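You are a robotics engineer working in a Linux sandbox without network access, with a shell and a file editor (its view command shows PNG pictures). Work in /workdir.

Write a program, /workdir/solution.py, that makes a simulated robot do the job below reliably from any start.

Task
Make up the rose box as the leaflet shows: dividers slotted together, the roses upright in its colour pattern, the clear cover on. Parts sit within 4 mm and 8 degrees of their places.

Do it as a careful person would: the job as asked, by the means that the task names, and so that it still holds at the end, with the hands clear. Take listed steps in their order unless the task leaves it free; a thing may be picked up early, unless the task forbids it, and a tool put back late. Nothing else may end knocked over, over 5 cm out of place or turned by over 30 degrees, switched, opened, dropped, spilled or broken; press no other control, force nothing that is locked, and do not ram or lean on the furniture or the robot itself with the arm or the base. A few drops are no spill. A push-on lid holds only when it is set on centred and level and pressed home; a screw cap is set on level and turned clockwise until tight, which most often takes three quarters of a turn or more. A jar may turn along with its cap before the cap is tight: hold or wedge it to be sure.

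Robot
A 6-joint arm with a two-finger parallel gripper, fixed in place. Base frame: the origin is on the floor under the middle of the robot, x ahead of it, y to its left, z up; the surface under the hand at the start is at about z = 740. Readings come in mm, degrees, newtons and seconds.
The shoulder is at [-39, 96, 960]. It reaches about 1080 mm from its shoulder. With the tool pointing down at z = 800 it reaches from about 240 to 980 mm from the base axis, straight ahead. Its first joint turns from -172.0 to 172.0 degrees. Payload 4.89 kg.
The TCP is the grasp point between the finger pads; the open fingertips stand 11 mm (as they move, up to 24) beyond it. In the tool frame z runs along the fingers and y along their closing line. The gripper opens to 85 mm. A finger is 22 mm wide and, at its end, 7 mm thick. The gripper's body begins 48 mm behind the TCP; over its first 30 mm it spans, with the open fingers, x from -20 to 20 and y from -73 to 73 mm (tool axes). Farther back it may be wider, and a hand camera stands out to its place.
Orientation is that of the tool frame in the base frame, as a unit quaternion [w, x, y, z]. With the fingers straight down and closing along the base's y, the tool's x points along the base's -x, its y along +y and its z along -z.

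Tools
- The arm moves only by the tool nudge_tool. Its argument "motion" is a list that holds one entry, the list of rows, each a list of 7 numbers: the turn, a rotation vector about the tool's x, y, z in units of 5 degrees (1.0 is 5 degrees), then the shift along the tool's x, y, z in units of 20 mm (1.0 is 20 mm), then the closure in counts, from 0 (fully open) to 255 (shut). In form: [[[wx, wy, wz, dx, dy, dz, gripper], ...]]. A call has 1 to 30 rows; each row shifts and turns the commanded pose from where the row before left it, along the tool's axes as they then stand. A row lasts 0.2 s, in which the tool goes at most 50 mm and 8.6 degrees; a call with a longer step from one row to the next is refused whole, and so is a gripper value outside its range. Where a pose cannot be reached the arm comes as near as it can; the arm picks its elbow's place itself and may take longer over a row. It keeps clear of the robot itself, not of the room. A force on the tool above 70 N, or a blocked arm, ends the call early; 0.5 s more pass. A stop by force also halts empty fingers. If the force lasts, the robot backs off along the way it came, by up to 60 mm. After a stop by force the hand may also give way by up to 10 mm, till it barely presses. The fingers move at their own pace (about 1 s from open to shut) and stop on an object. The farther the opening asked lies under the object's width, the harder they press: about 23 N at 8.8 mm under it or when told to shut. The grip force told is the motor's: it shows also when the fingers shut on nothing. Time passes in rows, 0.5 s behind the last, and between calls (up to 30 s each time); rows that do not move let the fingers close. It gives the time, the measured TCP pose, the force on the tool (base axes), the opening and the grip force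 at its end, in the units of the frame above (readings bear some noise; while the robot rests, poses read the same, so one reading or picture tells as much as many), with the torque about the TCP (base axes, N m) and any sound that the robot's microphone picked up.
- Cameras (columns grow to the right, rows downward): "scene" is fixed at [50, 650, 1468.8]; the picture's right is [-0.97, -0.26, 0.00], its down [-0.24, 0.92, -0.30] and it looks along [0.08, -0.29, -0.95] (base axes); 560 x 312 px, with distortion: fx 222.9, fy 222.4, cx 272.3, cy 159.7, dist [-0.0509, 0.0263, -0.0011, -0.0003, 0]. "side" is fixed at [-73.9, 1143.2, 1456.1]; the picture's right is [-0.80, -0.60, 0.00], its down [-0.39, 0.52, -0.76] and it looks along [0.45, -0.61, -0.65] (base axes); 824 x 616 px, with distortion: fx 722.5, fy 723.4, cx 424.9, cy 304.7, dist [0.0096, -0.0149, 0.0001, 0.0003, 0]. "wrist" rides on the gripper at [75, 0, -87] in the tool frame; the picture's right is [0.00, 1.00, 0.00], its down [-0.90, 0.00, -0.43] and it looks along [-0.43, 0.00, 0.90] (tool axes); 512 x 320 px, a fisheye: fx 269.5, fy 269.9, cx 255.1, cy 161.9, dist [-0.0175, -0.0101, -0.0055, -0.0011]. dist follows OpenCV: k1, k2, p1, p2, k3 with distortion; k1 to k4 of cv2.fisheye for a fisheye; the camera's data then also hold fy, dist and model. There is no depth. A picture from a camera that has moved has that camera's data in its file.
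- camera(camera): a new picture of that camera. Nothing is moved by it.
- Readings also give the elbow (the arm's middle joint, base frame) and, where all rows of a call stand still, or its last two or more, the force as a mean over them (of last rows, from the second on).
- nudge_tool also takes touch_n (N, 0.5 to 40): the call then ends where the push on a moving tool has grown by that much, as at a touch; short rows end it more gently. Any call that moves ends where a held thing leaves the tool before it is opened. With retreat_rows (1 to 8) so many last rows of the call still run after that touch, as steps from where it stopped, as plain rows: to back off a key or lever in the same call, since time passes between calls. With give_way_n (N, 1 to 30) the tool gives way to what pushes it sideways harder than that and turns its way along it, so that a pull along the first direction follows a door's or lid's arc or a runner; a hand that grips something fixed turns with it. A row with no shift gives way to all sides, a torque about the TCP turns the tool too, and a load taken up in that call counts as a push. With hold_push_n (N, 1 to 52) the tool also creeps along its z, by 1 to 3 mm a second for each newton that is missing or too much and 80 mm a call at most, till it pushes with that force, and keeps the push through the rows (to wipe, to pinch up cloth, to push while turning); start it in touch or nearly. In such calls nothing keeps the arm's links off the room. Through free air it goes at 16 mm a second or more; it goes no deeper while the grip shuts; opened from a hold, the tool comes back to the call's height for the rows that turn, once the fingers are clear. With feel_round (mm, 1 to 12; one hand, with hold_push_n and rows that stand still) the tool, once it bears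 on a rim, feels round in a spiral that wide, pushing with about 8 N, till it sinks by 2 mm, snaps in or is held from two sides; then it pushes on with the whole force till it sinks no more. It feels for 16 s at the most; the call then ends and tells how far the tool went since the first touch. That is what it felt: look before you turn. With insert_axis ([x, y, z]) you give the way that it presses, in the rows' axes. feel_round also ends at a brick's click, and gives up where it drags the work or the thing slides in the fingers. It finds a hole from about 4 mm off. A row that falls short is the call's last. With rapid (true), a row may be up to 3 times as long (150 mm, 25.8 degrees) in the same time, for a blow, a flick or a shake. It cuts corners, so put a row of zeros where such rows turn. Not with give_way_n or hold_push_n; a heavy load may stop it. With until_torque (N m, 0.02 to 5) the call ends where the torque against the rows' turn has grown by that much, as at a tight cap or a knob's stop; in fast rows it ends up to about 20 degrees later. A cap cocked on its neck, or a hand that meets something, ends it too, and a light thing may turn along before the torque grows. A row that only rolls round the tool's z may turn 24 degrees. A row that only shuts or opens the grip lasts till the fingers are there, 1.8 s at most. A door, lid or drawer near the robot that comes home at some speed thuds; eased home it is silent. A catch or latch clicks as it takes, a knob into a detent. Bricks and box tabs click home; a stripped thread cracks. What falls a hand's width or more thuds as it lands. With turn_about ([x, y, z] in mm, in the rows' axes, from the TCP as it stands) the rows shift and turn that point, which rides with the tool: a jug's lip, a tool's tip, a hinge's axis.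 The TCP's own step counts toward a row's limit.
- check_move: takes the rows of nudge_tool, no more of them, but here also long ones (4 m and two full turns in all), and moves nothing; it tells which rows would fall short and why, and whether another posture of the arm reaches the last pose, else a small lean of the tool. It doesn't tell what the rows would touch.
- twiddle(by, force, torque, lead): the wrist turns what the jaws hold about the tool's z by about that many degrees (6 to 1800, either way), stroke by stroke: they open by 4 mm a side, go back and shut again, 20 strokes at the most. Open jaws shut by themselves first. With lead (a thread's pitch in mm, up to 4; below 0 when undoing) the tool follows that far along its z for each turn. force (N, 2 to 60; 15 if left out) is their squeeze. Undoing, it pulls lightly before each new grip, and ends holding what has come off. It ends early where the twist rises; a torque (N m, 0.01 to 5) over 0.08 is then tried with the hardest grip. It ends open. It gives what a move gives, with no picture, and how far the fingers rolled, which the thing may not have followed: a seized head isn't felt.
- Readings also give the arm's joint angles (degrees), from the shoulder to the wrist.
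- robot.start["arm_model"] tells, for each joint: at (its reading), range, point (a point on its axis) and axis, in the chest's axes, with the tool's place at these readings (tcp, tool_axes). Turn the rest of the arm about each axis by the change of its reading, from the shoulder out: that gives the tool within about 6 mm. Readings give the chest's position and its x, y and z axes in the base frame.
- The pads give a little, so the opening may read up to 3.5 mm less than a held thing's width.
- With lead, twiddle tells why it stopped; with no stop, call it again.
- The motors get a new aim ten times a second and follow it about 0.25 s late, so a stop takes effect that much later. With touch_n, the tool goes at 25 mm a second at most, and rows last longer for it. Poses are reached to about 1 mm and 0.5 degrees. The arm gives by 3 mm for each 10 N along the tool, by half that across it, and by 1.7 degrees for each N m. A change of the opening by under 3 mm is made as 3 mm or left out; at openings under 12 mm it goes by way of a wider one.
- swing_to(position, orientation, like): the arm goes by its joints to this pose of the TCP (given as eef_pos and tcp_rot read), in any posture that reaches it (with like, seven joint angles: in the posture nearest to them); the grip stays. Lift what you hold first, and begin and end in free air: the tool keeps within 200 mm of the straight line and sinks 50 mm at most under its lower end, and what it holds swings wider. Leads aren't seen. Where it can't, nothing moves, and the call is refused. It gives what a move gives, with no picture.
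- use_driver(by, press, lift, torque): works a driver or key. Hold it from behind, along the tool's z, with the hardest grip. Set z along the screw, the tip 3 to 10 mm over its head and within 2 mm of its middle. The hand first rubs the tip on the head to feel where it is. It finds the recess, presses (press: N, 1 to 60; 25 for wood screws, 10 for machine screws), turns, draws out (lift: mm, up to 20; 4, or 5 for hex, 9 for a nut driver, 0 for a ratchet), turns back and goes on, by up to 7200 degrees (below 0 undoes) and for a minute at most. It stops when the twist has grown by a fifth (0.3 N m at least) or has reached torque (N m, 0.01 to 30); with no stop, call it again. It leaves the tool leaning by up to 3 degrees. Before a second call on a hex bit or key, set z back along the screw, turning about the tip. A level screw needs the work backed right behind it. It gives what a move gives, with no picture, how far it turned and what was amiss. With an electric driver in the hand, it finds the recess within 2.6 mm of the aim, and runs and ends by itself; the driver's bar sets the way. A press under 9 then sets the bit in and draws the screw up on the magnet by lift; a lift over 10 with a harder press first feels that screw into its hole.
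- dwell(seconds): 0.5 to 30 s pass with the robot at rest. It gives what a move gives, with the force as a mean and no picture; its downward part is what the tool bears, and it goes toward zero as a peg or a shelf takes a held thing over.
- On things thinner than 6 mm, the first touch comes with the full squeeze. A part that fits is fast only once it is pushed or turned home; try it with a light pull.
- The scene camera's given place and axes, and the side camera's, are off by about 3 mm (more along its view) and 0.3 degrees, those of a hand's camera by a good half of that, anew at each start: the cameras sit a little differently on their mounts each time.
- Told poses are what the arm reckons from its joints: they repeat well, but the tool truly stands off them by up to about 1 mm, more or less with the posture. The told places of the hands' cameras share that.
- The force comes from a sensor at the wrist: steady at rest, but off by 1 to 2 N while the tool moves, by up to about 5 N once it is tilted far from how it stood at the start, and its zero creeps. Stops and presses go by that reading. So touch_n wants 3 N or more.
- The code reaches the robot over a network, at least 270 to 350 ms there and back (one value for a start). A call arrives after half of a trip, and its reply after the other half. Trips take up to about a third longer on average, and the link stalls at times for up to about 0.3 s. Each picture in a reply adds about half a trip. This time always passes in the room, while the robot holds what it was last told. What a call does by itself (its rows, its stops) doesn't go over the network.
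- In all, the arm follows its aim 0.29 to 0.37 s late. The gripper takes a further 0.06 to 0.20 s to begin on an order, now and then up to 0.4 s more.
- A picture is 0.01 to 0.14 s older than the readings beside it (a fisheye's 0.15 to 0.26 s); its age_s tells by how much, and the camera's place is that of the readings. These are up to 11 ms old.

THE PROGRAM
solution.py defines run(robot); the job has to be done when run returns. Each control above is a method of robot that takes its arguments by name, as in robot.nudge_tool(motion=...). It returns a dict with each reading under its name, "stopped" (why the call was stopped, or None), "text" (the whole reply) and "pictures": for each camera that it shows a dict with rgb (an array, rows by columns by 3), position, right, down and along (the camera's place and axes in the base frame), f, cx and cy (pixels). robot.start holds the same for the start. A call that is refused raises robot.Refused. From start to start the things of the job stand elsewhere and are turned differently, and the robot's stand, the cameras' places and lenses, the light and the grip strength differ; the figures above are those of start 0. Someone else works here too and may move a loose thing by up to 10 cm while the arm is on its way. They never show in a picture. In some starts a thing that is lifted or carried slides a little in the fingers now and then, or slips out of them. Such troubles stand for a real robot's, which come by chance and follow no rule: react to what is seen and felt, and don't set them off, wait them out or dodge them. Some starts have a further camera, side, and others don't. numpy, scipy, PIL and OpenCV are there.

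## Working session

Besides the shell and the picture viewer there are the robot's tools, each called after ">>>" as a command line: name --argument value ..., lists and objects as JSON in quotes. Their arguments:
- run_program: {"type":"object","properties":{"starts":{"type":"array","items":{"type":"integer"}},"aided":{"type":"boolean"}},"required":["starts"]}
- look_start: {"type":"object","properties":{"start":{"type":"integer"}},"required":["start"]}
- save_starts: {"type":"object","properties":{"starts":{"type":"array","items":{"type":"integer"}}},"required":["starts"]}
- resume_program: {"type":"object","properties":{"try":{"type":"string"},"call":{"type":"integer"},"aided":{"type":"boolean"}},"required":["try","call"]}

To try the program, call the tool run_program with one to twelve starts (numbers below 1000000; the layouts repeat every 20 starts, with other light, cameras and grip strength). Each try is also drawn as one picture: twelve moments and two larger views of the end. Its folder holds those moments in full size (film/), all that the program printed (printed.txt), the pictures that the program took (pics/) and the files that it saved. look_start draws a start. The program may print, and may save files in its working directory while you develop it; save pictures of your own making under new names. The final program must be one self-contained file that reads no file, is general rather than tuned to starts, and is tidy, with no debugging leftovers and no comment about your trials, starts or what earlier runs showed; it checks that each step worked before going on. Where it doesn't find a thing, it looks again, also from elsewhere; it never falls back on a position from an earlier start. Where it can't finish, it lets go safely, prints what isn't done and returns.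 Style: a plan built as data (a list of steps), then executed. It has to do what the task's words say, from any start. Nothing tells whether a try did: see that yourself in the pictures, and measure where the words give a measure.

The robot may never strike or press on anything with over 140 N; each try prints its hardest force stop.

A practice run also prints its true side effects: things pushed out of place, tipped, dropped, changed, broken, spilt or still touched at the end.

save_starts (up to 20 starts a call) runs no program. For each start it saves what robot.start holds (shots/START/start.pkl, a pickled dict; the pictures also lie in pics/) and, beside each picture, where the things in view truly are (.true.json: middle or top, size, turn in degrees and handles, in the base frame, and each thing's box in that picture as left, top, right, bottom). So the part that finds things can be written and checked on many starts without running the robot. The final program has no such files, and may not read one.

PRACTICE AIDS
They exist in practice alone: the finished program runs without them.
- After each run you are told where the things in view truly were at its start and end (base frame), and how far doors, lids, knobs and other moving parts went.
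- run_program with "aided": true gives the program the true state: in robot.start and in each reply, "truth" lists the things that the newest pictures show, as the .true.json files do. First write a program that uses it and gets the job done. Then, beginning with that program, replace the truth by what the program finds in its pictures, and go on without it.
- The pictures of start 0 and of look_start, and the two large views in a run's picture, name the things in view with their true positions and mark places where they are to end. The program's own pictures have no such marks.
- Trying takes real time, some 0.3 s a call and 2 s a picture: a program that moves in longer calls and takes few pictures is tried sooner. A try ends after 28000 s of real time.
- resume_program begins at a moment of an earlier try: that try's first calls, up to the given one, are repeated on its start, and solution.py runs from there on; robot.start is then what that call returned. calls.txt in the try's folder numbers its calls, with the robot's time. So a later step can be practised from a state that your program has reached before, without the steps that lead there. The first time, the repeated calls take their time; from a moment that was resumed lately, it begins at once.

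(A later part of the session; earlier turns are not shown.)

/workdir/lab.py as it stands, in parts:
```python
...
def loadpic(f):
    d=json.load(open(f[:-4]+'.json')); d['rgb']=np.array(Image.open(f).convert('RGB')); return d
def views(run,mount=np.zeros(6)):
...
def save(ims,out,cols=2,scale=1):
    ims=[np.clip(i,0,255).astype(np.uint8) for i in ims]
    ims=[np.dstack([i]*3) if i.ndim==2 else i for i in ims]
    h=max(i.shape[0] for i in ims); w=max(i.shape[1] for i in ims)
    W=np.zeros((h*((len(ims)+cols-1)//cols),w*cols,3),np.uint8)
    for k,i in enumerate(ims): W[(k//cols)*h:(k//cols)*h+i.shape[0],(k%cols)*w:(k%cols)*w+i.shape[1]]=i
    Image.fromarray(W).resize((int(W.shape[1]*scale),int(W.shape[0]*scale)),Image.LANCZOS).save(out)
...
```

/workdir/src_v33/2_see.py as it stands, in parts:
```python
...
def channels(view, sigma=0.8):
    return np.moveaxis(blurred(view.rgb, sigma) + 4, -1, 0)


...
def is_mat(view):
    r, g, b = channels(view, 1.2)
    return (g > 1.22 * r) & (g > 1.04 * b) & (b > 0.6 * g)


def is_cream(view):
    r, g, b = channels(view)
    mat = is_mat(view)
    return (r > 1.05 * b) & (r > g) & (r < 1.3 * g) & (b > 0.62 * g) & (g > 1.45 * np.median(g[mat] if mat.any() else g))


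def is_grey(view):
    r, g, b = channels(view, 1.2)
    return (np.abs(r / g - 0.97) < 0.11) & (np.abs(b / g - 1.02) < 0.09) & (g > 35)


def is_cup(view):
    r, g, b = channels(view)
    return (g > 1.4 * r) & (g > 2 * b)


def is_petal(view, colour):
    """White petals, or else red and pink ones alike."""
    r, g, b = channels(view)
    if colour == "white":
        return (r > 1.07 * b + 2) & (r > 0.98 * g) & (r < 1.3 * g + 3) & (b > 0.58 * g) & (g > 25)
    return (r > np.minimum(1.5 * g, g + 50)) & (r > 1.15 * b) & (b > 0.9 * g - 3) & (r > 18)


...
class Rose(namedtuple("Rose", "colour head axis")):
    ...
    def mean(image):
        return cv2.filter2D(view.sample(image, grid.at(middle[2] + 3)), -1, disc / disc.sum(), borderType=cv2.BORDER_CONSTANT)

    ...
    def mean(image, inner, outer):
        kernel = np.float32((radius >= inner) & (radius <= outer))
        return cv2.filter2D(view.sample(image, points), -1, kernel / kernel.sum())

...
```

>>> run_program --starts '[260,261,263,265,266,269,270,271,272,275,276,279]'

```text
start 260: the program ran to its end; ended at 1697 s after 784 calls; force stops 0; side effects: none; picture: runs/041_start260/film.png
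truly, at the start (base frame, mm): long divider middle [518.0, 710.0, 766.0], turned -90.0 degrees; long divider middle [544.0, 710.0, 766.0], turned -90.0 degrees; short divider middle [440.0, 710.0, 766.0], turned -90.0 degrees; short divider middle [466.0, 710.0, 766.0], turned -90.0 degrees; short divider middle [492.0, 710.0, 766.0], turned -90.0 degrees; red paper rose middle [260.0, 529.0, 777.0], turned -12.0 degrees; pink paper rose middle [386.0, 741.0, 777.0], turned -90.0 degrees; pink paper rose middle [314.0, 876.0, 760.0], turned 29.0 degrees; red paper rose middle [386.0, 617.0, 777.0], turned -90.0 degrees; pink paper rose middle [324.0, 679.0, 777.0], turned -90.0 degrees; white paper rose middle [262.0, 741.0, 777.0], turned -90.0 degrees; white paper rose middle [386.0, 803.0, 777.0], turned -90.0 degrees; pink paper rose middle [261.0, 645.0, 777.0], turned 107.0 degrees; red paper rose middle [386.0, 679.0, 777.0], turned -90.0 degrees; pink paper rose middle [263.0, 414.0, 777.0], turned -28.0 degrees; pink paper rose middle [262.0, 803.0, 777.0], turned -90.0 degrees
truly, at the end (base frame, mm): long divider middle [513.0, 710.0, 766.0], turned -90.0 degrees; long divider middle [539.0, 710.0, 766.0], turned -90.0 degrees; short divider middle [435.0, 710.0, 766.0], turned -90.0 degrees; short divider middle [461.0, 710.0, 766.0], turned -90.0 degrees; short divider middle [487.0, 710.0, 766.0], turned -90.0 degrees; red paper rose middle [256.0, 528.0, 777.0], turned -12.0 degrees; pink paper rose middle [381.0, 741.0, 777.0], turned -89.0 degrees; pink paper rose middle [314.0, 876.0, 760.0], turned 29.0 degrees; red paper rose middle [381.0, 617.0, 777.0], turned -90.0 degrees; pink paper rose middle [319.0, 678.0, 777.0], turned -90.0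 degrees; white paper rose middle [257.0, 740.0, 777.0], turned -90.0 degrees; white paper rose middle [380.0, 803.0, 777.0], turned -90.0 degrees; pink paper rose middle [256.0, 644.0, 777.0], turned 107.0 degrees; red paper rose middle [381.0, 679.0, 777.0], turned -90.0 degrees; pink paper rose middle [260.0, 413.0, 777.0], turned -28.0 degrees; pink paper rose middle [256.0, 802.0, 777.0], turned -90.0 degrees
slot in a long divider: the part isn't to be seen
stand fallen dividers up: the part isn't in the fingers
stand fallen dividers up: the part isn't in the fingers
stand fallen dividers up: the part isn't in the fingers
stand fallen dividers up: the part isn't in the fingers
stand fallen dividers up: the part isn't in the fingers
Not done: stand fallen dividers up; slot in a long divider; slot in a long divider; slot in a short divider; s

start 261: the program ran to its end; ended at 1653 s after 955 calls; force stops 0; side effects: none; picture: runs/041_start261/film.png
truly, at the start (base frame, mm): long divider middle [713.0, 373.0, 766.0], turned -45.0 degrees; long divider middle [731.0, 392.0, 766.0], turned -45.0 degrees; short divider middle [658.0, 318.0, 766.0], turned -45.0 degrees; short divider middle [676.0, 337.0, 766.0], turned -45.0 degrees; short divider middle [694.0, 355.0, 766.0], turned -45.0 degrees; red paper rose middle [554.0, 170.0, 777.0], turned -45.0 degrees; pink paper rose middle [598.0, 302.0, 777.0], turned -45.0 degrees; pink paper rose middle [510.0, 302.0, 777.0], turned -45.0 degrees; red paper rose middle [790.0, -23.0, 777.0], turned 130.0 degrees; pink paper rose middle [615.0, 197.0, 777.0], turned -46.0 degrees; white paper rose middle [510.0, 214.0, 777.0], turned -45.0 degrees; white paper rose middle [554.0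, 346.0, 777.0], turned -45.0 degrees; pink paper rose middle [598.0, 127.0, 777.0], turned -45.0 degrees; red paper rose middle [641.0, 258.0, 777.0], turned -45.0 degrees; pink paper rose middle [554.0, 258.0, 777.0], turned -45.0 degrees; pink paper rose middle [450.0, 255.0, 777.0], turned 145.0 degrees
truly, at the end (base frame, mm): long divider middle [866.0, 125.0, 771.0], turned -45.0 degrees; long divider middle [825.0, 84.0, 771.0], turned -45.0 degrees; short divider middle [804.0, 146.0, 771.0], turned 44.0 degrees; short divider middle [887.0, 64.0, 771.0], turned 45.0 degrees; short divider middle [846.0, 105.0, 771.0], turned 45.0 degrees; red paper rose middle [743.0, 125.0, 782.0], turned -15.0 degrees; pink paper rose middle [865.0, 167.0, 782.0], turned 0.0 degrees; pink paper rose middle [783.0, 167.0, 782.0], turned -120.0 degrees; red paper rose middle [865.0, 2.0, 782.0], turned 150.0 degrees; pink paper rose middle [907.0, 43.0, 782.0], turned -169.0 degrees; white paper rose middle [864.0, 85.0, 782.0], turned 0.0 degrees; white paper rose middle [826.0, 124.0, 782.0], turned 104.0 degrees; pink paper rose middle [907.0, 125.0, 782.0], turned 0.0 degrees; red paper rose middle [825.0, 208.0, 782.0], turned -30.0 degrees; pink paper rose middle [824.0, 44.0, 782.0], turned 0.0 degrees; pink paper rose middle [784.0, 85.0, 782.0], turned 160.0 degrees
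set a white rose: stopped in row 1: the held thing left the tool
set a pink rose: stopped in row 1: the held thing left the tool
set a pink rose: stopped in row 1: the held thing left the tool
set a red rose: the part isn't in the fingers
set a red rose: the part isn't in the fingers

start 263: the program ran to its end; ended at 884 s after 434 calls; force stops 0; side effects: none; picture: runs/041_start263/film.png
truly, at the start (base frame, mm): long divider middle [518.0, 710.0, 766.0], turned -90.0 degrees; long divider middle [544.0, 710.0, 766.0], turned -90.0 degrees; short divider middle [440.0, 710.0, 766.0], turned -90.0 degrees; short divider middle [466.0, 710.0, 766.0], turned -90.0 degrees; short divider middle [492.0, 710.0, 766.0], turned -90.0 degrees; red paper rose middle [262.0, 679.0, 777.0], turned -90.0 degrees; pink paper rose middle [386.0, 741.0, 777.0], turned -90.0 degrees; pink paper rose middle [326.0, 828.0, 777.0], turned 9.0 degrees; red paper rose middle [386.0, 617.0, 777.0], turned -90.0 degrees; pink paper rose middle [324.0, 679.0, 777.0], turned -90.0 degrees; white paper rose middle [262.0, 741.0, 777.0], turned -90.0 degrees; white paper rose middle [386.0, 803.0, 777.0], turned -90.0 degrees; pink paper rose middle [253.0, 518.0, 777.0], turned 40.0 degrees; red paper rose middle [386.0, 679.0, 777.0], turned -90.0 degrees; pink paper rose middle [324.0, 741.0, 777.0], turned -90.0 degrees; pink paper rose middle [262.0, 803.0, 777.0], turned -90.0 degrees
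truly, at the end (base frame, mm): long divider middle [453.0, 426.0, 771.0], turned -90.0 degrees; long divider middle [264.0, 309.0, 766.0], turned -89.0 degrees; short divider middle [440.0, 710.0, 766.0], turned -90.0 degrees; short divider middle [466.0, 710.0, 766.0], turned -90.0 degrees; short divider middle [492.0, 710.0, 766.0], turned -90.0 degrees; red paper rose middle [262.0, 679.0, 777.0], turned -90.0 degrees; pink paper rose middle [386.0, 741.0, 777.0], turned -90.0 degrees; pink paper rose middle [326.0, 828.0, 777.0], turned 9.0 degrees; red paper rose middle [386.0, 617.0, 777.0], turned -90.0 degrees; pink paper rose middle [324.0, 679.0, 777.0], turned -90.0 degrees; white paper rose middle [262.0, 741.0, 777.0], turned -90.0 degrees; white paper rose middle [386.0, 803.0, 777.0], turned -90.0 degrees; pink paper rose middle [253.0, 518.0, 777.0], turned 40.0 degrees; red paper rose middle [386.0, 679.0, 777.0], turned -90.0 degrees; pink paper rose middle [324.0, 741.0, 777.0], turned -90.0 degrees; pink paper rose middle [262.0, 803.0, 777.0], turned -90.0 degrees
slot in a long divider: the divider has shifted in the hand
slot in a long divider: the divider has shifted in the hand
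slot in a long divider: the divider has shifted in the hand
slot in a long divider: the divider has shifted in the hand
slot in a long divider: the divider has shifted in the hand
Not done: slot in a long divider; slot in a short divider; slot in a short divider; slot in a short divider; c

start 265: the program ran to its end; ended at 1163 s after 668 calls; force stops 0; side effects: none; picture: runs/041_start265/film.png
truly, at the start (base frame, mm): long divider middle [768.0, -240.0, 766.0], turned -90.0 degrees; long divider middle [794.0, -240.0, 766.0], turned -90.0 degrees; short divider middle [690.0, -240.0, 766.0], turned -90.0 degrees; short divider middle [716.0, -240.0, 766.0], turned -90.0 degrees; short divider middle [742.0, -240.0, 766.0], turned -90.0 degrees; red paper rose middle [512.0, -271.0, 777.0], turned -90.0 degrees; pink paper rose middle [636.0, -209.0, 777.0], turned -90.0 degrees; pink paper rose middle [574.0, -147.0, 777.0], turned -90.0 degrees; red paper rose middle [636.0, -333.0, 777.0], turned -90.0 degrees; pink paper rose middle [527.0, -465.0, 777.0], turned -170.0 degrees; white paper rose middle [512.0, -209.0, 777.0], turned -90.0 degrees; white paper rose middle [636.0, -147.0, 777.0], turned -90.0 degrees; pink paper rose middle [512.0, -333.0, 777.0], turned -90.0 degrees; red paper rose middle [574.0, -344.0, 777.0], turned 160.0 degrees; pink paper rose middle [574.0, -209.0, 777.0], turned -90.0 degrees; pink paper rose middle [511.0, -135.0, 777.0], turned 32.0 degrees
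truly, at the end (base frame, mm): long divider middle [644.0, -523.0, 771.0], turned -90.0 degrees; long divider middle [703.0, -523.0, 771.0], turned -90.0 degrees; short divider middle [673.0, -465.0, 771.0], turned 0.0 degrees; short divider middle [673.0, -581.0, 771.0], turned 0.0 degrees; short divider middle [674.0, -523.0, 771.0], turned 0.0 degrees; red paper rose middle [615.0, -436.0, 782.0], turned -60.0 degrees; pink paper rose middle [730.0, -493.0, 782.0], turned -75.0 degrees; pink paper rose middle [673.0, -435.0, 782.0], turned -166.0 degrees; red paper rose middle [615.0, -611.0, 782.0], turned -150.0 degrees; pink paper rose middle [731.0, -552.0, 782.0], turned -125.0 degrees; white paper rose middle [673.0, -551.0, 782.0], turned -45.0 degrees; white paper rose middle [672.0, -494.0, 782.0], turned -135.0 degrees; pink paper rose middle [673.0, -609.0, 782.0], turned -135.0 degrees; red paper rose middle [731.0, -436.0, 782.0], turned -165.0 degrees; pink paper rose middle [615.0, -552.0, 782.0], turned -45.0 degrees; pink paper rose middle [616.0, -494.0, 782.0], turned 1.0 degrees
set a pink rose: stopped in row 1: the held thing left the tool
set a red rose: stopped in row 1: the held thing left the tool
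set a red rose: stopped in row 1: the held thing left the tool

start 266: the program ran to its end; ended at 1335 s after 724 calls; force stops 0; side effects: roses white on the floor; picture: runs/041_start266/film.png
truly, at the start (base frame, mm): long divider middle [818.0, -190.0, 766.0], turned -90.0 degrees; long divider middle [844.0, -190.0, 766.0], turned -90.0 degrees; short divider middle [740.0, -190.0, 766.0], turned -90.0 degrees; short divider middle [766.0, -190.0, 766.0], turned -90.0 degrees; short divider middle [792.0, -190.0, 766.0], turned -90.0 degrees; red paper rose middle [587.0, -385.0, 777.0], turned 84.0 degrees; pink paper rose middle [686.0, -159.0, 777.0], turned -90.0 degrees; pink paper rose middle [624.0, -97.0, 777.0], turned -90.0 degrees; red paper rose middle [567.0, -554.0, 777.0], turned 156.0 degrees; pink paper rose middle [624.0, -221.0, 777.0], turned -90.0 degrees; white paper rose middle [558.0, -179.0, 777.0], turned -60.0 degrees; white paper rose middle [686.0, -97.0, 777.0], turned -90.0 degrees; pink paper rose middle [553.0, -262.0, 777.0], turned 147.0 degrees; red paper rose middle [686.0, -221.0, 777.0], turned -90.0 degrees; pink paper rose middle [624.0, -159.0, 777.0], turned -90.0 degrees; pink paper rose middle [549.0, -71.0, 777.0], turned -23.0 degrees
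truly, at the end (base frame, mm): long divider middle [753.0, -475.0, 771.0], turned -90.0 degrees; long divider middle [695.0, -475.0, 771.0], turned -90.0 degrees; short divider middle [724.0, -417.0, 771.0], turned 0.0 degrees; short divider middle [724.0, -533.0, 771.0], turned 1.0 degrees; short divider middle [724.0, -475.0, 771.0], turned 0.0 degrees; red paper rose middle [587.0, -385.0, 777.0], turned 84.0 degrees; pink paper rose middle [686.0, -159.0, 777.0], turned -90.0 degrees; pink paper rose middle [624.0, -97.0, 777.0], turned -90.0 degrees; red paper rose middle [567.0, -554.0, 777.0], turned 157.0 degrees; pink paper rose middle [624.0, -221.0, 777.0], turned -90.0 degrees; white paper rose middle [448.0, -402.0, 20.0], turned 162.0 degrees; white paper rose middle [725.0, -504.0, 782.0], turned -44.0 degrees; pink paper rose middle [553.0, -262.0, 777.0], turned 147.0 degrees; red paper rose middle [686.0, -221.0, 777.0], turned -90.0 degrees; pink paper rose middle [624.0, -159.0, 777.0], turned -90.0 degrees; pink paper rose middle [549.0, -71.0, 777.0], turned -23.0 degrees
slot in a short divider: stopped in row 4: the held thing left the tool
set a white rose: stopped in row 1: the held thing left the tool
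set a white rose: the part isn't to be seen
set a white rose: the part isn't to be seen
set a white rose: the part isn't to be seen
set a white rose: the part isn't to be seen
set a white rose: the part isn't to be seen
Not done: set a white rose; set a pink rose; set a pink rose; set a pink rose; set a pink rose; set a pink ros

start 269: the program crashed; ended at 1882 s after 1040 calls; force stops 0; side effects: none; picture: runs/041_start269/film.png
truly, at the start (base frame, mm): long divider middle [618.0, 710.0, 766.0], turned -90.0 degrees; long divider middle [644.0, 710.0, 766.0], turned -90.0 degrees; short divider middle [540.0, 710.0, 766.0], turned -90.0 degrees; short divider middle [566.0, 710.0, 766.0], turned -90.0 degrees; short divider middle [592.0, 710.0, 766.0], turned -90.0 degrees; red paper rose middle [357.0, 469.0, 777.0], turned -146.0 degrees; pink paper rose middle [486.0, 741.0, 777.0], turned -90.0 degrees; pink paper rose middle [424.0, 803.0, 777.0], turned -90.0 degrees; red paper rose middle [486.0, 617.0, 777.0], turned -90.0 degrees; pink paper rose middle [376.0, 665.0, 777.0], turned 176.0 degrees; white paper rose middle [362.0, 741.0, 777.0], turned -90.0 degrees; white paper rose middle [486.0, 803.0, 777.0], turned -90.0 degrees; pink paper rose middle [558.0, 880.0, 760.0], turned 177.0 degrees; red paper rose middle [486.0, 679.0, 777.0], turned -90.0 degrees; pink paper rose middle [424.0, 741.0, 777.0], turned -90.0 degrees; pink paper rose middle [362.0, 803.0, 777.0], turned -90.0 degrees
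truly, at the end (base frame, mm): long divider middle [553.0, 424.0, 771.0], turned -90.0 degrees; long divider middle [495.0, 424.0, 771.0], turned -90.0 degrees; short divider middle [524.0, 482.0, 771.0], turned 180.0 degrees; short divider middle [524.0, 366.0, 771.0], turned -179.0 degrees; short divider middle [524.0, 424.0, 771.0], turned -180.0 degrees; red paper rose middle [582.0, 338.0, 782.0], turned 155.0 degrees; pink paper rose middle [525.0, 337.0, 782.0], turned -45.0 degrees; pink paper rose middle [466.0, 394.0, 782.0], turned -135.0 degrees; red paper rose middle [466.0, 337.0, 782.0], turned -150.0 degrees; pink paper rose middle [580.0, 395.0, 782.0], turned 15.0 degrees; white paper rose middle [522.0, 393.0, 782.0], turned -134.0 degrees; white paper rose middle [523.0, 455.0, 782.0], turned -43.0 degrees; pink paper rose middle [465.0, 453.0, 782.0], turned -160.0 degrees; red paper rose middle [486.0, 679.0, 777.0], turned -90.0 degrees; pink paper rose middle [580.0, 454.0, 782.0], turned -149.0 degrees; pink paper rose middle [524.0, 510.0, 782.0], turned -75.0 degrees
set a white rose: stopped in row 1: the held thing left the tool
set a pink rose: stopped in row 1: the held thing left the tool
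set a pink rose: stopped in row 1: the held thing left the tool
set a pink rose: the fingers met something on the way down
set a pink rose: the fingers met something on the way down
set a pink rose: the rose met something on the way down
set a pink rose: stopped in row 12: the held thing left the tool
set a pink rose: the fingers met something on the way down
Traceback (most recent call last):
  File "solution.py", line 2162, in run
    try: _run(_Log(robot))
         ~~~~^^^^^^^^^^^^^
  File "solution.py", line 2079, in run
    left = carry_out(job, PLAN)
  File "solution.py", line 2064, in carry_out
    step.action(job, *step.arguments)
    ~~~~~~~~~~~^^^^^^^^^^^^^^^^^^^^^^
  File "solution.py", line 1857, in set_rose
    view = self.look_into_box(*cell)
  File "solution.py", line 1275, in look_into_box
    return self.measure_box(lambda: camera_pose(self.box.at(0.7 * along, across + 30, TRAVEL), self.box.yaw - 90),
           ~~~~~~~~~~~~~~~~^^^^^^^^^^^^^^^^^^^^^^^^^^^^^^^^^^^^^^^^^^^^^^^^^^^^^^^^^^^^^^^^^^^^^^^^^^^^^^^^^^^^^^^
  File "solution.py", line 1261, in measure_box
    view = self.look_from(viewpoint(), z)
  File "solution.py", line 1213, in look_from
    return self.look()
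           ~~~~~~~~~^^
  File "solution.py", line 2088, in _look
    if _time.time()-_T0>80*60: raise RuntimeError('out of practice time')
                               ^^^^^^^^^^^^^^^^^^^^^^^^^^^^^^^^^^^^^^^^^^
RuntimeError: out of practice time

start 270: the program ran to its end; ended at 1281 s after 789 calls; force stops 0; side effects: none; picture: runs/041_start270/film.png
truly, at the start (base frame, mm): long divider middle [642.0, 303.0, 766.0], turned -45.0 degrees; long divider middle [660.0, 321.0, 766.0], turned -45.0 degrees; short divider middle [587.0, 247.0, 766.0], turned -45.0 degrees; short divider middle [605.0, 266.0, 766.0], turned -45.0 degrees; short divider middle [624.0, 284.0, 766.0], turned -45.0 degrees; red paper rose middle [477.0, 368.0, 760.0], turned -132.0 degrees; pink paper rose middle [527.0, 231.0, 777.0], turned -45.0 degrees; pink paper rose middle [499.0, 49.0, 777.0], turned 28.0 degrees; red paper rose middle [614.0, 144.0, 777.0], turned -45.0 degrees; pink paper rose middle [527.0, 144.0, 777.0], turned -45.0 degrees; white paper rose middle [439.0, 144.0, 777.0], turned -45.0 degrees; white paper rose middle [483.0, 275.0, 777.0], turned -45.0 degrees; pink paper rose middle [730.0, -165.0, 777.0], turned -105.0 degrees; red paper rose middle [680.0, -112.0, 777.0], turned 141.0 degrees; pink paper rose middle [571.0, 95.0, 777.0], turned -167.0 degrees; pink paper rose middle [395.0, 187.0, 777.0], turned -45.0 degrees
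truly, at the end (base frame, mm): long divider middle [797.0, 57.0, 771.0], turned -45.0 degrees; long divider middle [756.0, 15.0, 771.0], turned -45.0 degrees; short divider middle [735.0, 77.0, 771.0], turned 45.0 degrees; short divider middle [817.0, -4.0, 771.0], turned 45.0 degrees; short divider middle [777.0, 36.0, 771.0], turned 45.0 degrees; red paper rose middle [673.0, 57.0, 782.0], turned 122.0 degrees; pink paper rose middle [714.0, 97.0, 782.0], turned -120.0 degrees; pink paper rose middle [756.0, -25.0, 782.0], turned 72.0 degrees; red paper rose middle [755.0, 139.0, 782.0], turned -16.0 degrees; pink paper rose middle [796.0, 98.0, 782.0], turned -15.0 degrees; white paper rose middle [796.0, 15.0, 782.0], turned 0.0 degrees; white paper rose middle [755.0, 55.0, 782.0], turned -90.0 degrees; pink paper rose middle [837.0, 57.0, 782.0], turned -45.0 degrees; red paper rose middle [797.0, -67.0, 782.0], turned 112.0 degrees; pink paper rose middle [838.0, -25.0, 782.0], turned 150.0 degrees; pink paper rose middle [715.0, 16.0, 782.0], turned -30.0 degrees
set a pink rose: stopped in row 1: the held thing left the tool
set a red rose: stopped in row 1: the held thing left the tool
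set a red rose: the part isn't in the fingers
set a red rose: the part isn't in the fingers

start 271: the program ran to its end; ended at 1106 s after 637 calls; force stops 0; side effects: none; picture: runs/041_start271/film.png
truly, at the start (base frame, mm): long divider middle [518.0, 710.0, 766.0], turned -90.0 degrees; long divider middle [544.0, 710.0, 766.0], turned -90.0 degrees; short divider middle [440.0, 710.0, 766.0], turned -90.0 degrees; short divider middle [466.0, 710.0, 766.0], turned -90.0 degrees; short divider middle [492.0, 710.0, 766.0], turned -90.0 degrees; red paper rose middle [233.0, 444.0, 777.0], turned -36.0 degrees; pink paper rose middle [386.0, 741.0, 777.0], turned -90.0 degrees; pink paper rose middle [324.0, 803.0, 777.0], turned -90.0 degrees; red paper rose middle [245.0, 357.0, 777.0], turned 10.0 degrees; pink paper rose middle [232.0, 641.0, 777.0], turned -149.0 degrees; white paper rose middle [262.0, 741.0, 777.0], turned -90.0 degrees; white paper rose middle [386.0, 803.0, 777.0], turned -90.0 degrees; pink paper rose middle [266.0, 538.0, 777.0], turned 124.0 degrees; red paper rose middle [386.0, 679.0, 777.0], turned -90.0 degrees; pink paper rose middle [457.0, 876.0, 760.0], turned -5.0 degrees; pink paper rose middle [262.0, 803.0, 777.0], turned -90.0 degrees
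truly, at the end (base frame, mm): long divider middle [452.0, 424.0, 771.0], turned -90.0 degrees; long divider middle [393.0, 424.0, 771.0], turned -90.0 degrees; short divider middle [423.0, 482.0, 771.0], turned 180.0 degrees; short divider middle [423.0, 367.0, 771.0], turned -180.0 degrees; short divider middle [423.0, 424.0, 771.0], turned 180.0 degrees; red paper rose middle [364.0, 338.0, 782.0], turned -20.0 degrees; pink paper rose middle [481.0, 454.0, 782.0], turned -150.0 degrees; pink paper rose middle [364.0, 395.0, 782.0], turned -135.0 degrees; red paper rose middle [481.0, 337.0, 782.0], turned -48.0 degrees; pink paper rose middle [422.0, 337.0, 782.0], turned -131.0 degrees; white paper rose middle [423.0, 395.0, 782.0], turned -75.0 degrees; white paper rose middle [422.0, 454.0, 782.0], turned -45.0 degrees; pink paper rose middle [481.0, 396.0, 782.0], turned 47.0 degrees; red paper rose middle [480.0, 512.0, 782.0], turned -60.0 degrees; pink paper rose middle [365.0, 453.0, 782.0], turned 81.0 degrees; pink paper rose middle [422.0, 512.0, 782.0], turned -75.0 degrees
set a pink rose: stopped in row 1: the held thing left the tool
set a pink rose: stopped in row 1: the held thing left the tool
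set a pink rose: stopped in row 1: the held thing left the tool

start 272: the program ran to its end; ended at 1272 s after 742 calls; force stops 0; side effects: none; picture: runs/041_start272/film.png
truly, at the start (base frame, mm): long divider middle [568.0, 710.0, 766.0], turned -90.0 degrees; long divider middle [594.0, 710.0, 766.0], turned -90.0 degrees; short divider middle [490.0, 710.0, 766.0], turned -90.0 degrees; short divider middle [516.0, 710.0, 766.0], turned -90.0 degrees; short divider middle [542.0, 710.0, 766.0], turned -90.0 degrees; red paper rose middle [312.0, 679.0, 777.0], turned -90.0 degrees; pink paper rose middle [436.0, 741.0, 777.0], turned -90.0 degrees; pink paper rose middle [373.0, 753.0, 777.0], turned -89.0 degrees; red paper rose middle [436.0, 617.0, 777.0], turned -90.0 degrees; pink paper rose middle [374.0, 679.0, 777.0], turned -90.0 degrees; white paper rose middle [312.0, 741.0, 777.0], turned -90.0 degrees; white paper rose middle [436.0, 803.0, 777.0], turned -90.0 degrees; pink paper rose middle [321.0, 530.0, 777.0], turned 89.0 degrees; red paper rose middle [510.0, 880.0, 760.0], turned -2.0 degrees; pink paper rose middle [333.0, 446.0, 777.0], turned 161.0 degrees; pink paper rose middle [312.0, 803.0, 777.0], turned -90.0 degrees
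truly, at the end (base frame, mm): long divider middle [502.0, 426.0, 771.0], turned -90.0 degrees; long divider middle [444.0, 425.0, 771.0], turned -90.0 degrees; short divider middle [473.0, 484.0, 771.0], turned -180.0 degrees; short divider middle [473.0, 368.0, 771.0], turned -180.0 degrees; short divider middle [473.0, 425.0, 771.0], turned -180.0 degrees; red paper rose middle [530.0, 512.0, 782.0], turned -74.0 degrees; pink paper rose middle [415.0, 396.0, 782.0], turned -120.0 degrees; pink paper rose middle [472.0, 512.0, 782.0], turned -59.0 degrees; red paper rose middle [532.0, 338.0, 782.0], turned -150.0 degrees; pink paper rose middle [530.0, 454.0, 782.0], turned -134.0 degrees; white paper rose middle [474.0, 396.0, 782.0], turned -150.0 degrees; white paper rose middle [472.0, 453.0, 782.0], turned -61.0 degrees; pink paper rose middle [473.0, 340.0, 782.0], turned 119.0 degrees; red paper rose middle [414.0, 512.0, 782.0], turned 146.0 degrees; pink paper rose middle [531.0, 397.0, 782.0], turned 105.0 degrees; pink paper rose middle [414.0, 453.0, 782.0], turned -165.0 degrees
set a white rose: stopped in row 1: the held thing left the tool
set a pink rose: stopped in row 1: the held thing left the tool
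set a red rose: the part isn't in the fingers
put the cover on: stopped in row 7: the held thing left the tool

start 275: the program ran to its end; ended at 1325 s after 749 calls; force stops 0; side effects: none; picture: runs/041_start275/film.png
truly, at the start (base frame, mm): long divider middle [240.0, 768.0, 766.0], turned 0.0 degrees; long divider middle [240.0, 794.0, 766.0], turned 0.0 degrees; short divider middle [240.0, 690.0, 766.0], turned 0.0 degrees; short divider middle [240.0, 716.0, 766.0], turned 0.0 degrees; short divider middle [240.0, 742.0, 766.0], turned 0.0 degrees; red paper rose middle [271.0, 512.0, 777.0], turned 0.0 degrees; pink paper rose middle [209.0, 636.0, 777.0], turned 0.0 degrees; pink paper rose middle [147.0, 574.0, 777.0], turned 0.0 degrees; red paper rose middle [333.0, 636.0, 777.0], turned 0.0 degrees; pink paper rose middle [429.0, 494.0, 777.0], turned -31.0 degrees; white paper rose middle [209.0, 512.0, 777.0], turned 0.0 degrees; white paper rose middle [147.0, 636.0, 777.0], turned 0.0 degrees; pink paper rose middle [345.0, 501.0, 777.0], turned 59.0 degrees; red paper rose middle [271.0, 636.0, 777.0], turned 0.0 degrees; pink paper rose middle [209.0, 574.0, 777.0], turned 0.0 degrees; pink paper rose middle [136.0, 493.0, 777.0], turned -169.0 degrees
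truly, at the end (base frame, mm): long divider middle [523.0, 703.0, 771.0], turned 0.0 degrees; long divider middle [525.0, 645.0, 771.0], turned 0.0 degrees; short divider middle [466.0, 674.0, 771.0], turned 90.0 degrees; short divider middle [582.0, 674.0, 771.0], turned 92.0 degrees; short divider middle [524.0, 674.0, 771.0], turned 90.0 degrees; red paper rose middle [437.0, 617.0, 782.0], turned 15.0 degrees; pink paper rose middle [496.0, 732.0, 782.0], turned 45.0 degrees; pink paper rose middle [437.0, 674.0, 782.0], turned -74.0 degrees; red paper rose middle [611.0, 616.0, 782.0], turned 25.0 degrees; pink paper rose middle [553.0, 732.0, 782.0], turned -2.0 degrees; white paper rose middle [553.0, 674.0, 782.0], turned 99.0 degrees; white paper rose middle [495.0, 674.0, 782.0], turned -45.0 degrees; pink paper rose middle [610.0, 674.0, 782.0], turned -2.0 degrees; red paper rose middle [436.0, 732.0, 782.0], turned 15.0 degrees; pink paper rose middle [553.0, 616.0, 782.0], turned 45.0 degrees; pink paper rose middle [495.0, 616.0, 782.0], turned -157.0 degrees
set a white rose: stopped in row 1: the held thing left the tool
set a white rose: stopped in row 1: the held thing left the tool
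set a white rose: stopped in row 1: the held thing left the tool
put the cover on: stopped in row 13: the held thing left the tool

start 276: the program ran to its end; ended at 1336 s after 734 calls; force stops 0; side effects: none; picture: runs/041_start276/film.png
truly, at the start (base frame, mm): long divider middle [340.0, 568.0, 766.0], turned 0.0 degrees; long divider middle [340.0, 594.0, 766.0], turned 0.0 degrees; short divider middle [340.0, 490.0, 766.0], turned 0.0 degrees; short divider middle [340.0, 516.0, 766.0], turned 0.0 degrees; short divider middle [340.0, 542.0, 766.0], turned 0.0 degrees; red paper rose middle [371.0, 312.0, 777.0], turned 0.0 degrees; pink paper rose middle [309.0, 436.0, 777.0], turned 0.0 degrees; pink paper rose middle [247.0, 374.0, 777.0], turned 0.0 degrees; red paper rose middle [433.0, 436.0, 777.0], turned 0.0 degrees; pink paper rose middle [541.0, 296.0, 777.0], turned 115.0 degrees; white paper rose middle [309.0, 312.0, 777.0], turned 0.0 degrees; white paper rose middle [247.0, 436.0, 777.0], turned 0.0 degrees; pink paper rose middle [774.0, 289.0, 777.0], turned 104.0 degrees; red paper rose middle [371.0, 436.0, 777.0], turned 0.0 degrees; pink paper rose middle [309.0, 374.0, 777.0], turned 0.0 degrees; pink paper rose middle [247.0, 312.0, 777.0], turned 0.0 degrees
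truly, at the end (base frame, mm): long divider middle [624.0, 445.0, 771.0], turned 0.0 degrees; long divider middle [624.0, 503.0, 771.0], turned 0.0 degrees; short divider middle [566.0, 474.0, 771.0], turned 90.0 degrees; short divider middle [682.0, 474.0, 771.0], turned 90.0 degrees; short divider middle [624.0, 474.0, 771.0], turned 90.0 degrees; red paper rose middle [537.0, 415.0, 782.0], turned -45.0 degrees; pink paper rose middle [654.0, 416.0, 782.0], turned -165.0 degrees; pink paper rose middle [537.0, 474.0, 782.0], turned -60.0 degrees; red paper rose middle [711.0, 416.0, 782.0], turned -45.0 degrees; pink paper rose middle [653.0, 531.0, 782.0], turned 175.0 degrees; white paper rose middle [653.0, 473.0, 782.0], turned -62.0 degrees; white paper rose middle [595.0, 474.0, 782.0], turned -45.0 degrees; pink paper rose middle [711.0, 474.0, 782.0], turned 89.0 degrees; red paper rose middle [537.0, 531.0, 782.0], turned 30.0 degrees; pink paper rose middle [595.0, 532.0, 782.0], turned 45.0 degrees; pink paper rose middle [596.0, 415.0, 782.0], turned 30.0 degrees
slot in a short divider: stopped in row 4: the held thing left the tool
set a white rose: stopped in row 1: the held thing left the tool
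set a white rose: stopped in row 1: the held thing left the tool
set a pink rose: stopped in row 1: the held thing left the tool

start 279: the program ran to its end; ended at 1213 s after 717 calls; force stops 0; side effects: none; picture: runs/041_start279/film.png
truly, at the start (base frame, mm): long divider middle [713.0, 373.0, 766.0], turned -45.0 degrees; long divider middle [731.0, 392.0, 766.0], turned -45.0 degrees; short divider middle [658.0, 318.0, 766.0], turned -45.0 degrees; short divider middle [676.0, 337.0, 766.0], turned -45.0 degrees; short divider middle [694.0, 355.0, 766.0], turned -45.0 degrees; red paper rose middle [554.0, 170.0, 777.0], turned -45.0 degrees; pink paper rose middle [598.0, 302.0, 777.0], turned -45.0 degrees; pink paper rose middle [510.0, 302.0, 777.0], turned -45.0 degrees; red paper rose middle [685.0, 214.0, 777.0], turned -45.0 degrees; pink paper rose middle [598.0, 214.0, 777.0], turned -45.0 degrees; white paper rose middle [510.0, 214.0, 777.0], turned -45.0 degrees; white paper rose middle [554.0, 346.0, 777.0], turned -45.0 degrees; pink paper rose middle [622.0, 95.0, 777.0], turned -89.0 degrees; red paper rose middle [672.0, 16.0, 777.0], turned 23.0 degrees; pink paper rose middle [658.0, 156.0, 777.0], turned 32.0 degrees; pink paper rose middle [466.0, 258.0, 777.0], turned -45.0 degrees
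truly, at the end (base frame, mm): long divider middle [867.0, 128.0, 771.0], turned -45.0 degrees; long divider middle [826.0, 87.0, 771.0], turned -45.0 degrees; short divider middle [806.0, 148.0, 771.0], turned 45.0 degrees; short divider middle [888.0, 67.0, 771.0], turned 45.0 degrees; short divider middle [847.0, 108.0, 771.0], turned 45.0 degrees; red paper rose middle [743.0, 128.0, 782.0], turned -15.0 degrees; pink paper rose middle [826.0, 45.0, 782.0], turned -30.0 degrees; pink paper rose middle [785.0, 169.0, 782.0], turned -120.0 degrees; red paper rose middle [867.0, 4.0, 782.0], turned -15.0 degrees; pink paper rose middle [867.0, 169.0, 782.0], turned 60.0 degrees; white paper rose middle [868.0, 87.0, 782.0], turned -26.0 degrees; white paper rose middle [826.0, 128.0, 782.0], turned -90.0 degrees; pink paper rose middle [908.0, 46.0, 782.0], turned -150.0 degrees; red paper rose middle [826.0, 209.0, 782.0], turned 68.0 degrees; pink paper rose middle [908.0, 127.0, 782.0], turned 61.0 degrees; pink paper rose middle [786.0, 86.0, 782.0], turned -30.0 degrees
set a white rose: stopped in row 1: the held thing left the tool
set a pink rose: stopped in row 1: the held thing left the tool
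set a pink rose: the fingers met something on the way down
set a pink rose: the fingers met something on the way down
set a pink rose: stopped in row 1: the held thing left the tool
```

```bash
cd /workdir && grep -v "^   #" runs/041_start260/dev.txt | cut -c1-230 | head -44; echo ======; grep -v "^   #" runs/041_start263/dev.txt | cut -c1-200 | grep -v "  box\|   plate\|notch\|survey" | head -40
```

```text
STEP find the box ()
box P(425.4,424.9,89.93) mount [ 0.76 -0.2  -2.7   0.28  0.07  0.03]
STEP find the parts ()
survey (P(577.6,587.9,76.50)) P(384.4,47.9,15.00) 3 ((p [387. 741.]) (r [386. 617.]) (p [263. 413.]))
STEP stand fallen dividers up ()
STEP slot in a long divider (231.00 0 -29.00)
  box P(425.4,424.8,89.98)
  blobs ()
  box P(425.3,425.0,89.91)
survey () P(384.3,48.0,15.00) 3 ((p [387. 741.]) (r [386. 617.]) (p [263. 413.]))
  box P(425.3,425.0,90.03)
survey () P(384.3,48.0,15.00) 6 ((p [386. 741.]) (r [386. 617.]) (r [386. 679.]) (p [263. 413.]) (r [325. 617.]) (p [324. 678.]))
SETBACK the part isn't to be seen
STEP stand fallen dividers up ()
  box P(425.1,424.5,89.94)
survey () P(384.1,47.5,15.00) 3 ((p [387. 741.]) (r [386. 617.]) (p [263. 413.]))
   plate 81139.20 0 231.00 [-13.11 -13.98] 780.87
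   plate 59542.60 0 231.00 [ 135.65 -163.81] 752.18
   plate 41412.24 0 173.00 [ -67.37 -163.3 ] 753.28
   plate 58831.00 0 173.00 [13.45 24.9 ] 784.24
   plate 23377.15 0 173.00 [420.21 -51.87] 775.24
   hidden Counter() ()
   notch -0.06
   notch -0.08
   notch 0.01
   notch -0.02
   notch -0.01
   notch -0.01
   notch -0.01
   notch -0.04
   notch 0.02
   notch -0.00
plates ((173.00 [ -66.89 -163.07] 753.68 [ 0.02  0.97 -0.24]) (231.00 [-13.57 -14.53] 778.76 [ 0.09  1.   -0.03]) (173.00 [13.11 23.38] 782.48 [-0.03 -1.    0.08]) (231.00 [ 142.59 -163.81] 752.35 [-0.01 -0.97  0.23]) (173.00 [419
  corners ((-0.64 1 1) (-0.56 -1 1) (-0.56 1 -1))
SETBACK the part isn't in the fingers
STEP stand fallen dividers up ()
  box P(425.4,425.0,90.04)
survey () P(384.4,48.0,15.00) 3 ((p [387. 741.]) (r [386. 617.]) (p [263. 413.]))
   plate 73480.93 0 231.00 [-1.42 -1.02] 807.74
   plate 57216.02 0 231.00 [-4.7  49.31] 783.62
   plate 58548.70 0 173.00 [  4.21 -42.05] 797.70
   plate 45312.06 0 173.00 [  34.68 -163.64] 752.26
   plate 41745.70 0 173.00 [ 209.14 -162.52] 754.54
   hidden Counter() ()
======
STEP find the box ()
box P(424.4,426.0,90.37) mount [-1.84 -0.22  0.09  0.35 -0.18 -0.02]
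STEP find the parts ()
STEP stand fallen dividers up ()
STEP slot in a long divider (231.00 0 -29.00)
  blobs ((P(516.6,712.9,90.00) 233.00 6.00) (P(543.2,712.0,90.31) 231.02 6.01) (P(438.5,710.4,90.45) 172.03 5.52) (P(464.6,710.9,90.37) 173.02 5.24) (P(489.6,710.4,90.41) 172.02 7.22))
divider P(517.0,710.7,-269.67)
  held P(453.1,414.1,90.49) P(453.0,414.0,90.43)
  insert 0 0.00 [ 0.06  0.17 -0.1 ] [-0.7 -0.8  4.8]
  seated in P(424.3,425.9,90.45)
  pressed -0.02
STEP slot in a long divider (231.00 0 29.00)
  blobs ((P(543.2,712.8,90.31) 233.01 6.07) (P(439.1,710.3,90.36) 174.02 6.02) (P(465.1,711.3,90.00) 174.00 5.00) (P(490.1,710.8,90.00) 173.00 7.00))
  blobs ((P(542.1,712.6,90.00) 232.00 5.00) (P(439.0,684.1,90.62) 121.03 5.61) (P(464.6,710.1,90.45) 173.03 5.45) (P(490.8,710.1,90.55) 173.01 5.63))
divider P(543.1,710.9,-269.59)
  held P(395.5,414.2,90.49) None
SETBACK the divider has shifted in the hand
STEP stand fallen dividers up ()
   hidden Counter() ()
plates () 5
STEP slot in a long divider (231.00 0 -29.00)
  pressed -0.22
STEP slot in a long divider (231.00 0 29.00)
  blobs ((P(542.6,711.6,90.31) 233.02 6.11) (P(438.9,680.6,90.67) 115.05 5.46) (P(464.8,709.6,90.36) 173.01 5.47) (P(490.8,710.1,90.35) 174.02 5.45))
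divider P(543.3,709.8,90.48)
  held P(394.9,413.9,90.56) None
SETBACK the divider has shifted in the hand
STEP stand fallen dividers up ()
   hidden Counter() ()
plates ((231.00 [ 287.66 -119.51] 774.98 [0.06 0.13 0.99])) 5
  free (109.88 P(264.4,311.2,90.30))
  stand 0.00 18.00 8.15 P(264.4,311.2,90.30)
  blobs ((P(263.4,309.0,90.41) 229.02 5.03))
   hidden Counter() ()
plates () 5
STEP slot in a long divider (231.00 0 -29.00)
  pressed 0.08
STEP slot in a long divider (231.00 0 29.00)
  blobs ((P(263.0,309.5,90.68) 229.03 4.05))
divider P(262.9,309.5,-269.33)
```

```bash
cd /workdir && cat > t64.py <<'EOF'
from lab import *
import re
vs=views('041_start260'); v=vs[8]; print(v.tint,[x.log['n'] for x in vs[:12]])
raw=loadpic(v.file)['rgb']
r,g,b=channels(v); m=is_mat(v); print('mat',np.median(v.rgb[m],0),m.mean(),'grey',is_grey(v).mean())
a=[raw,v.rgb,np.dstack([is_cream(v),is_mat(v),is_grey(v)])*255,np.dstack([is_petal(v,'red'),is_cup(v),is_petal(v,'white')])*255]
vs2=views('041_start263'); txt=open('runs/041_start263/dev.txt').read(); N={v.log['n']:v for v in vs2}
ns=re.findall(r'#(\d+) picture wrist\n  box.*\n  held',txt); print(ns)
a+=[N[int(n)].rgb for n in ns[:2]]
save(a,'o.png',2,1.3)
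EOF
python3 t64.py
```

```text
[0.902 1.016 1.082] [2, 4, 6, 8, 10, 12, 14, 16, 18, 20, 22, 24]
mat [41.025 54.143 37.883] 0.048284912109375 grey 0.019146728515625
['32', '58', '134', '275', '351', '427']
```

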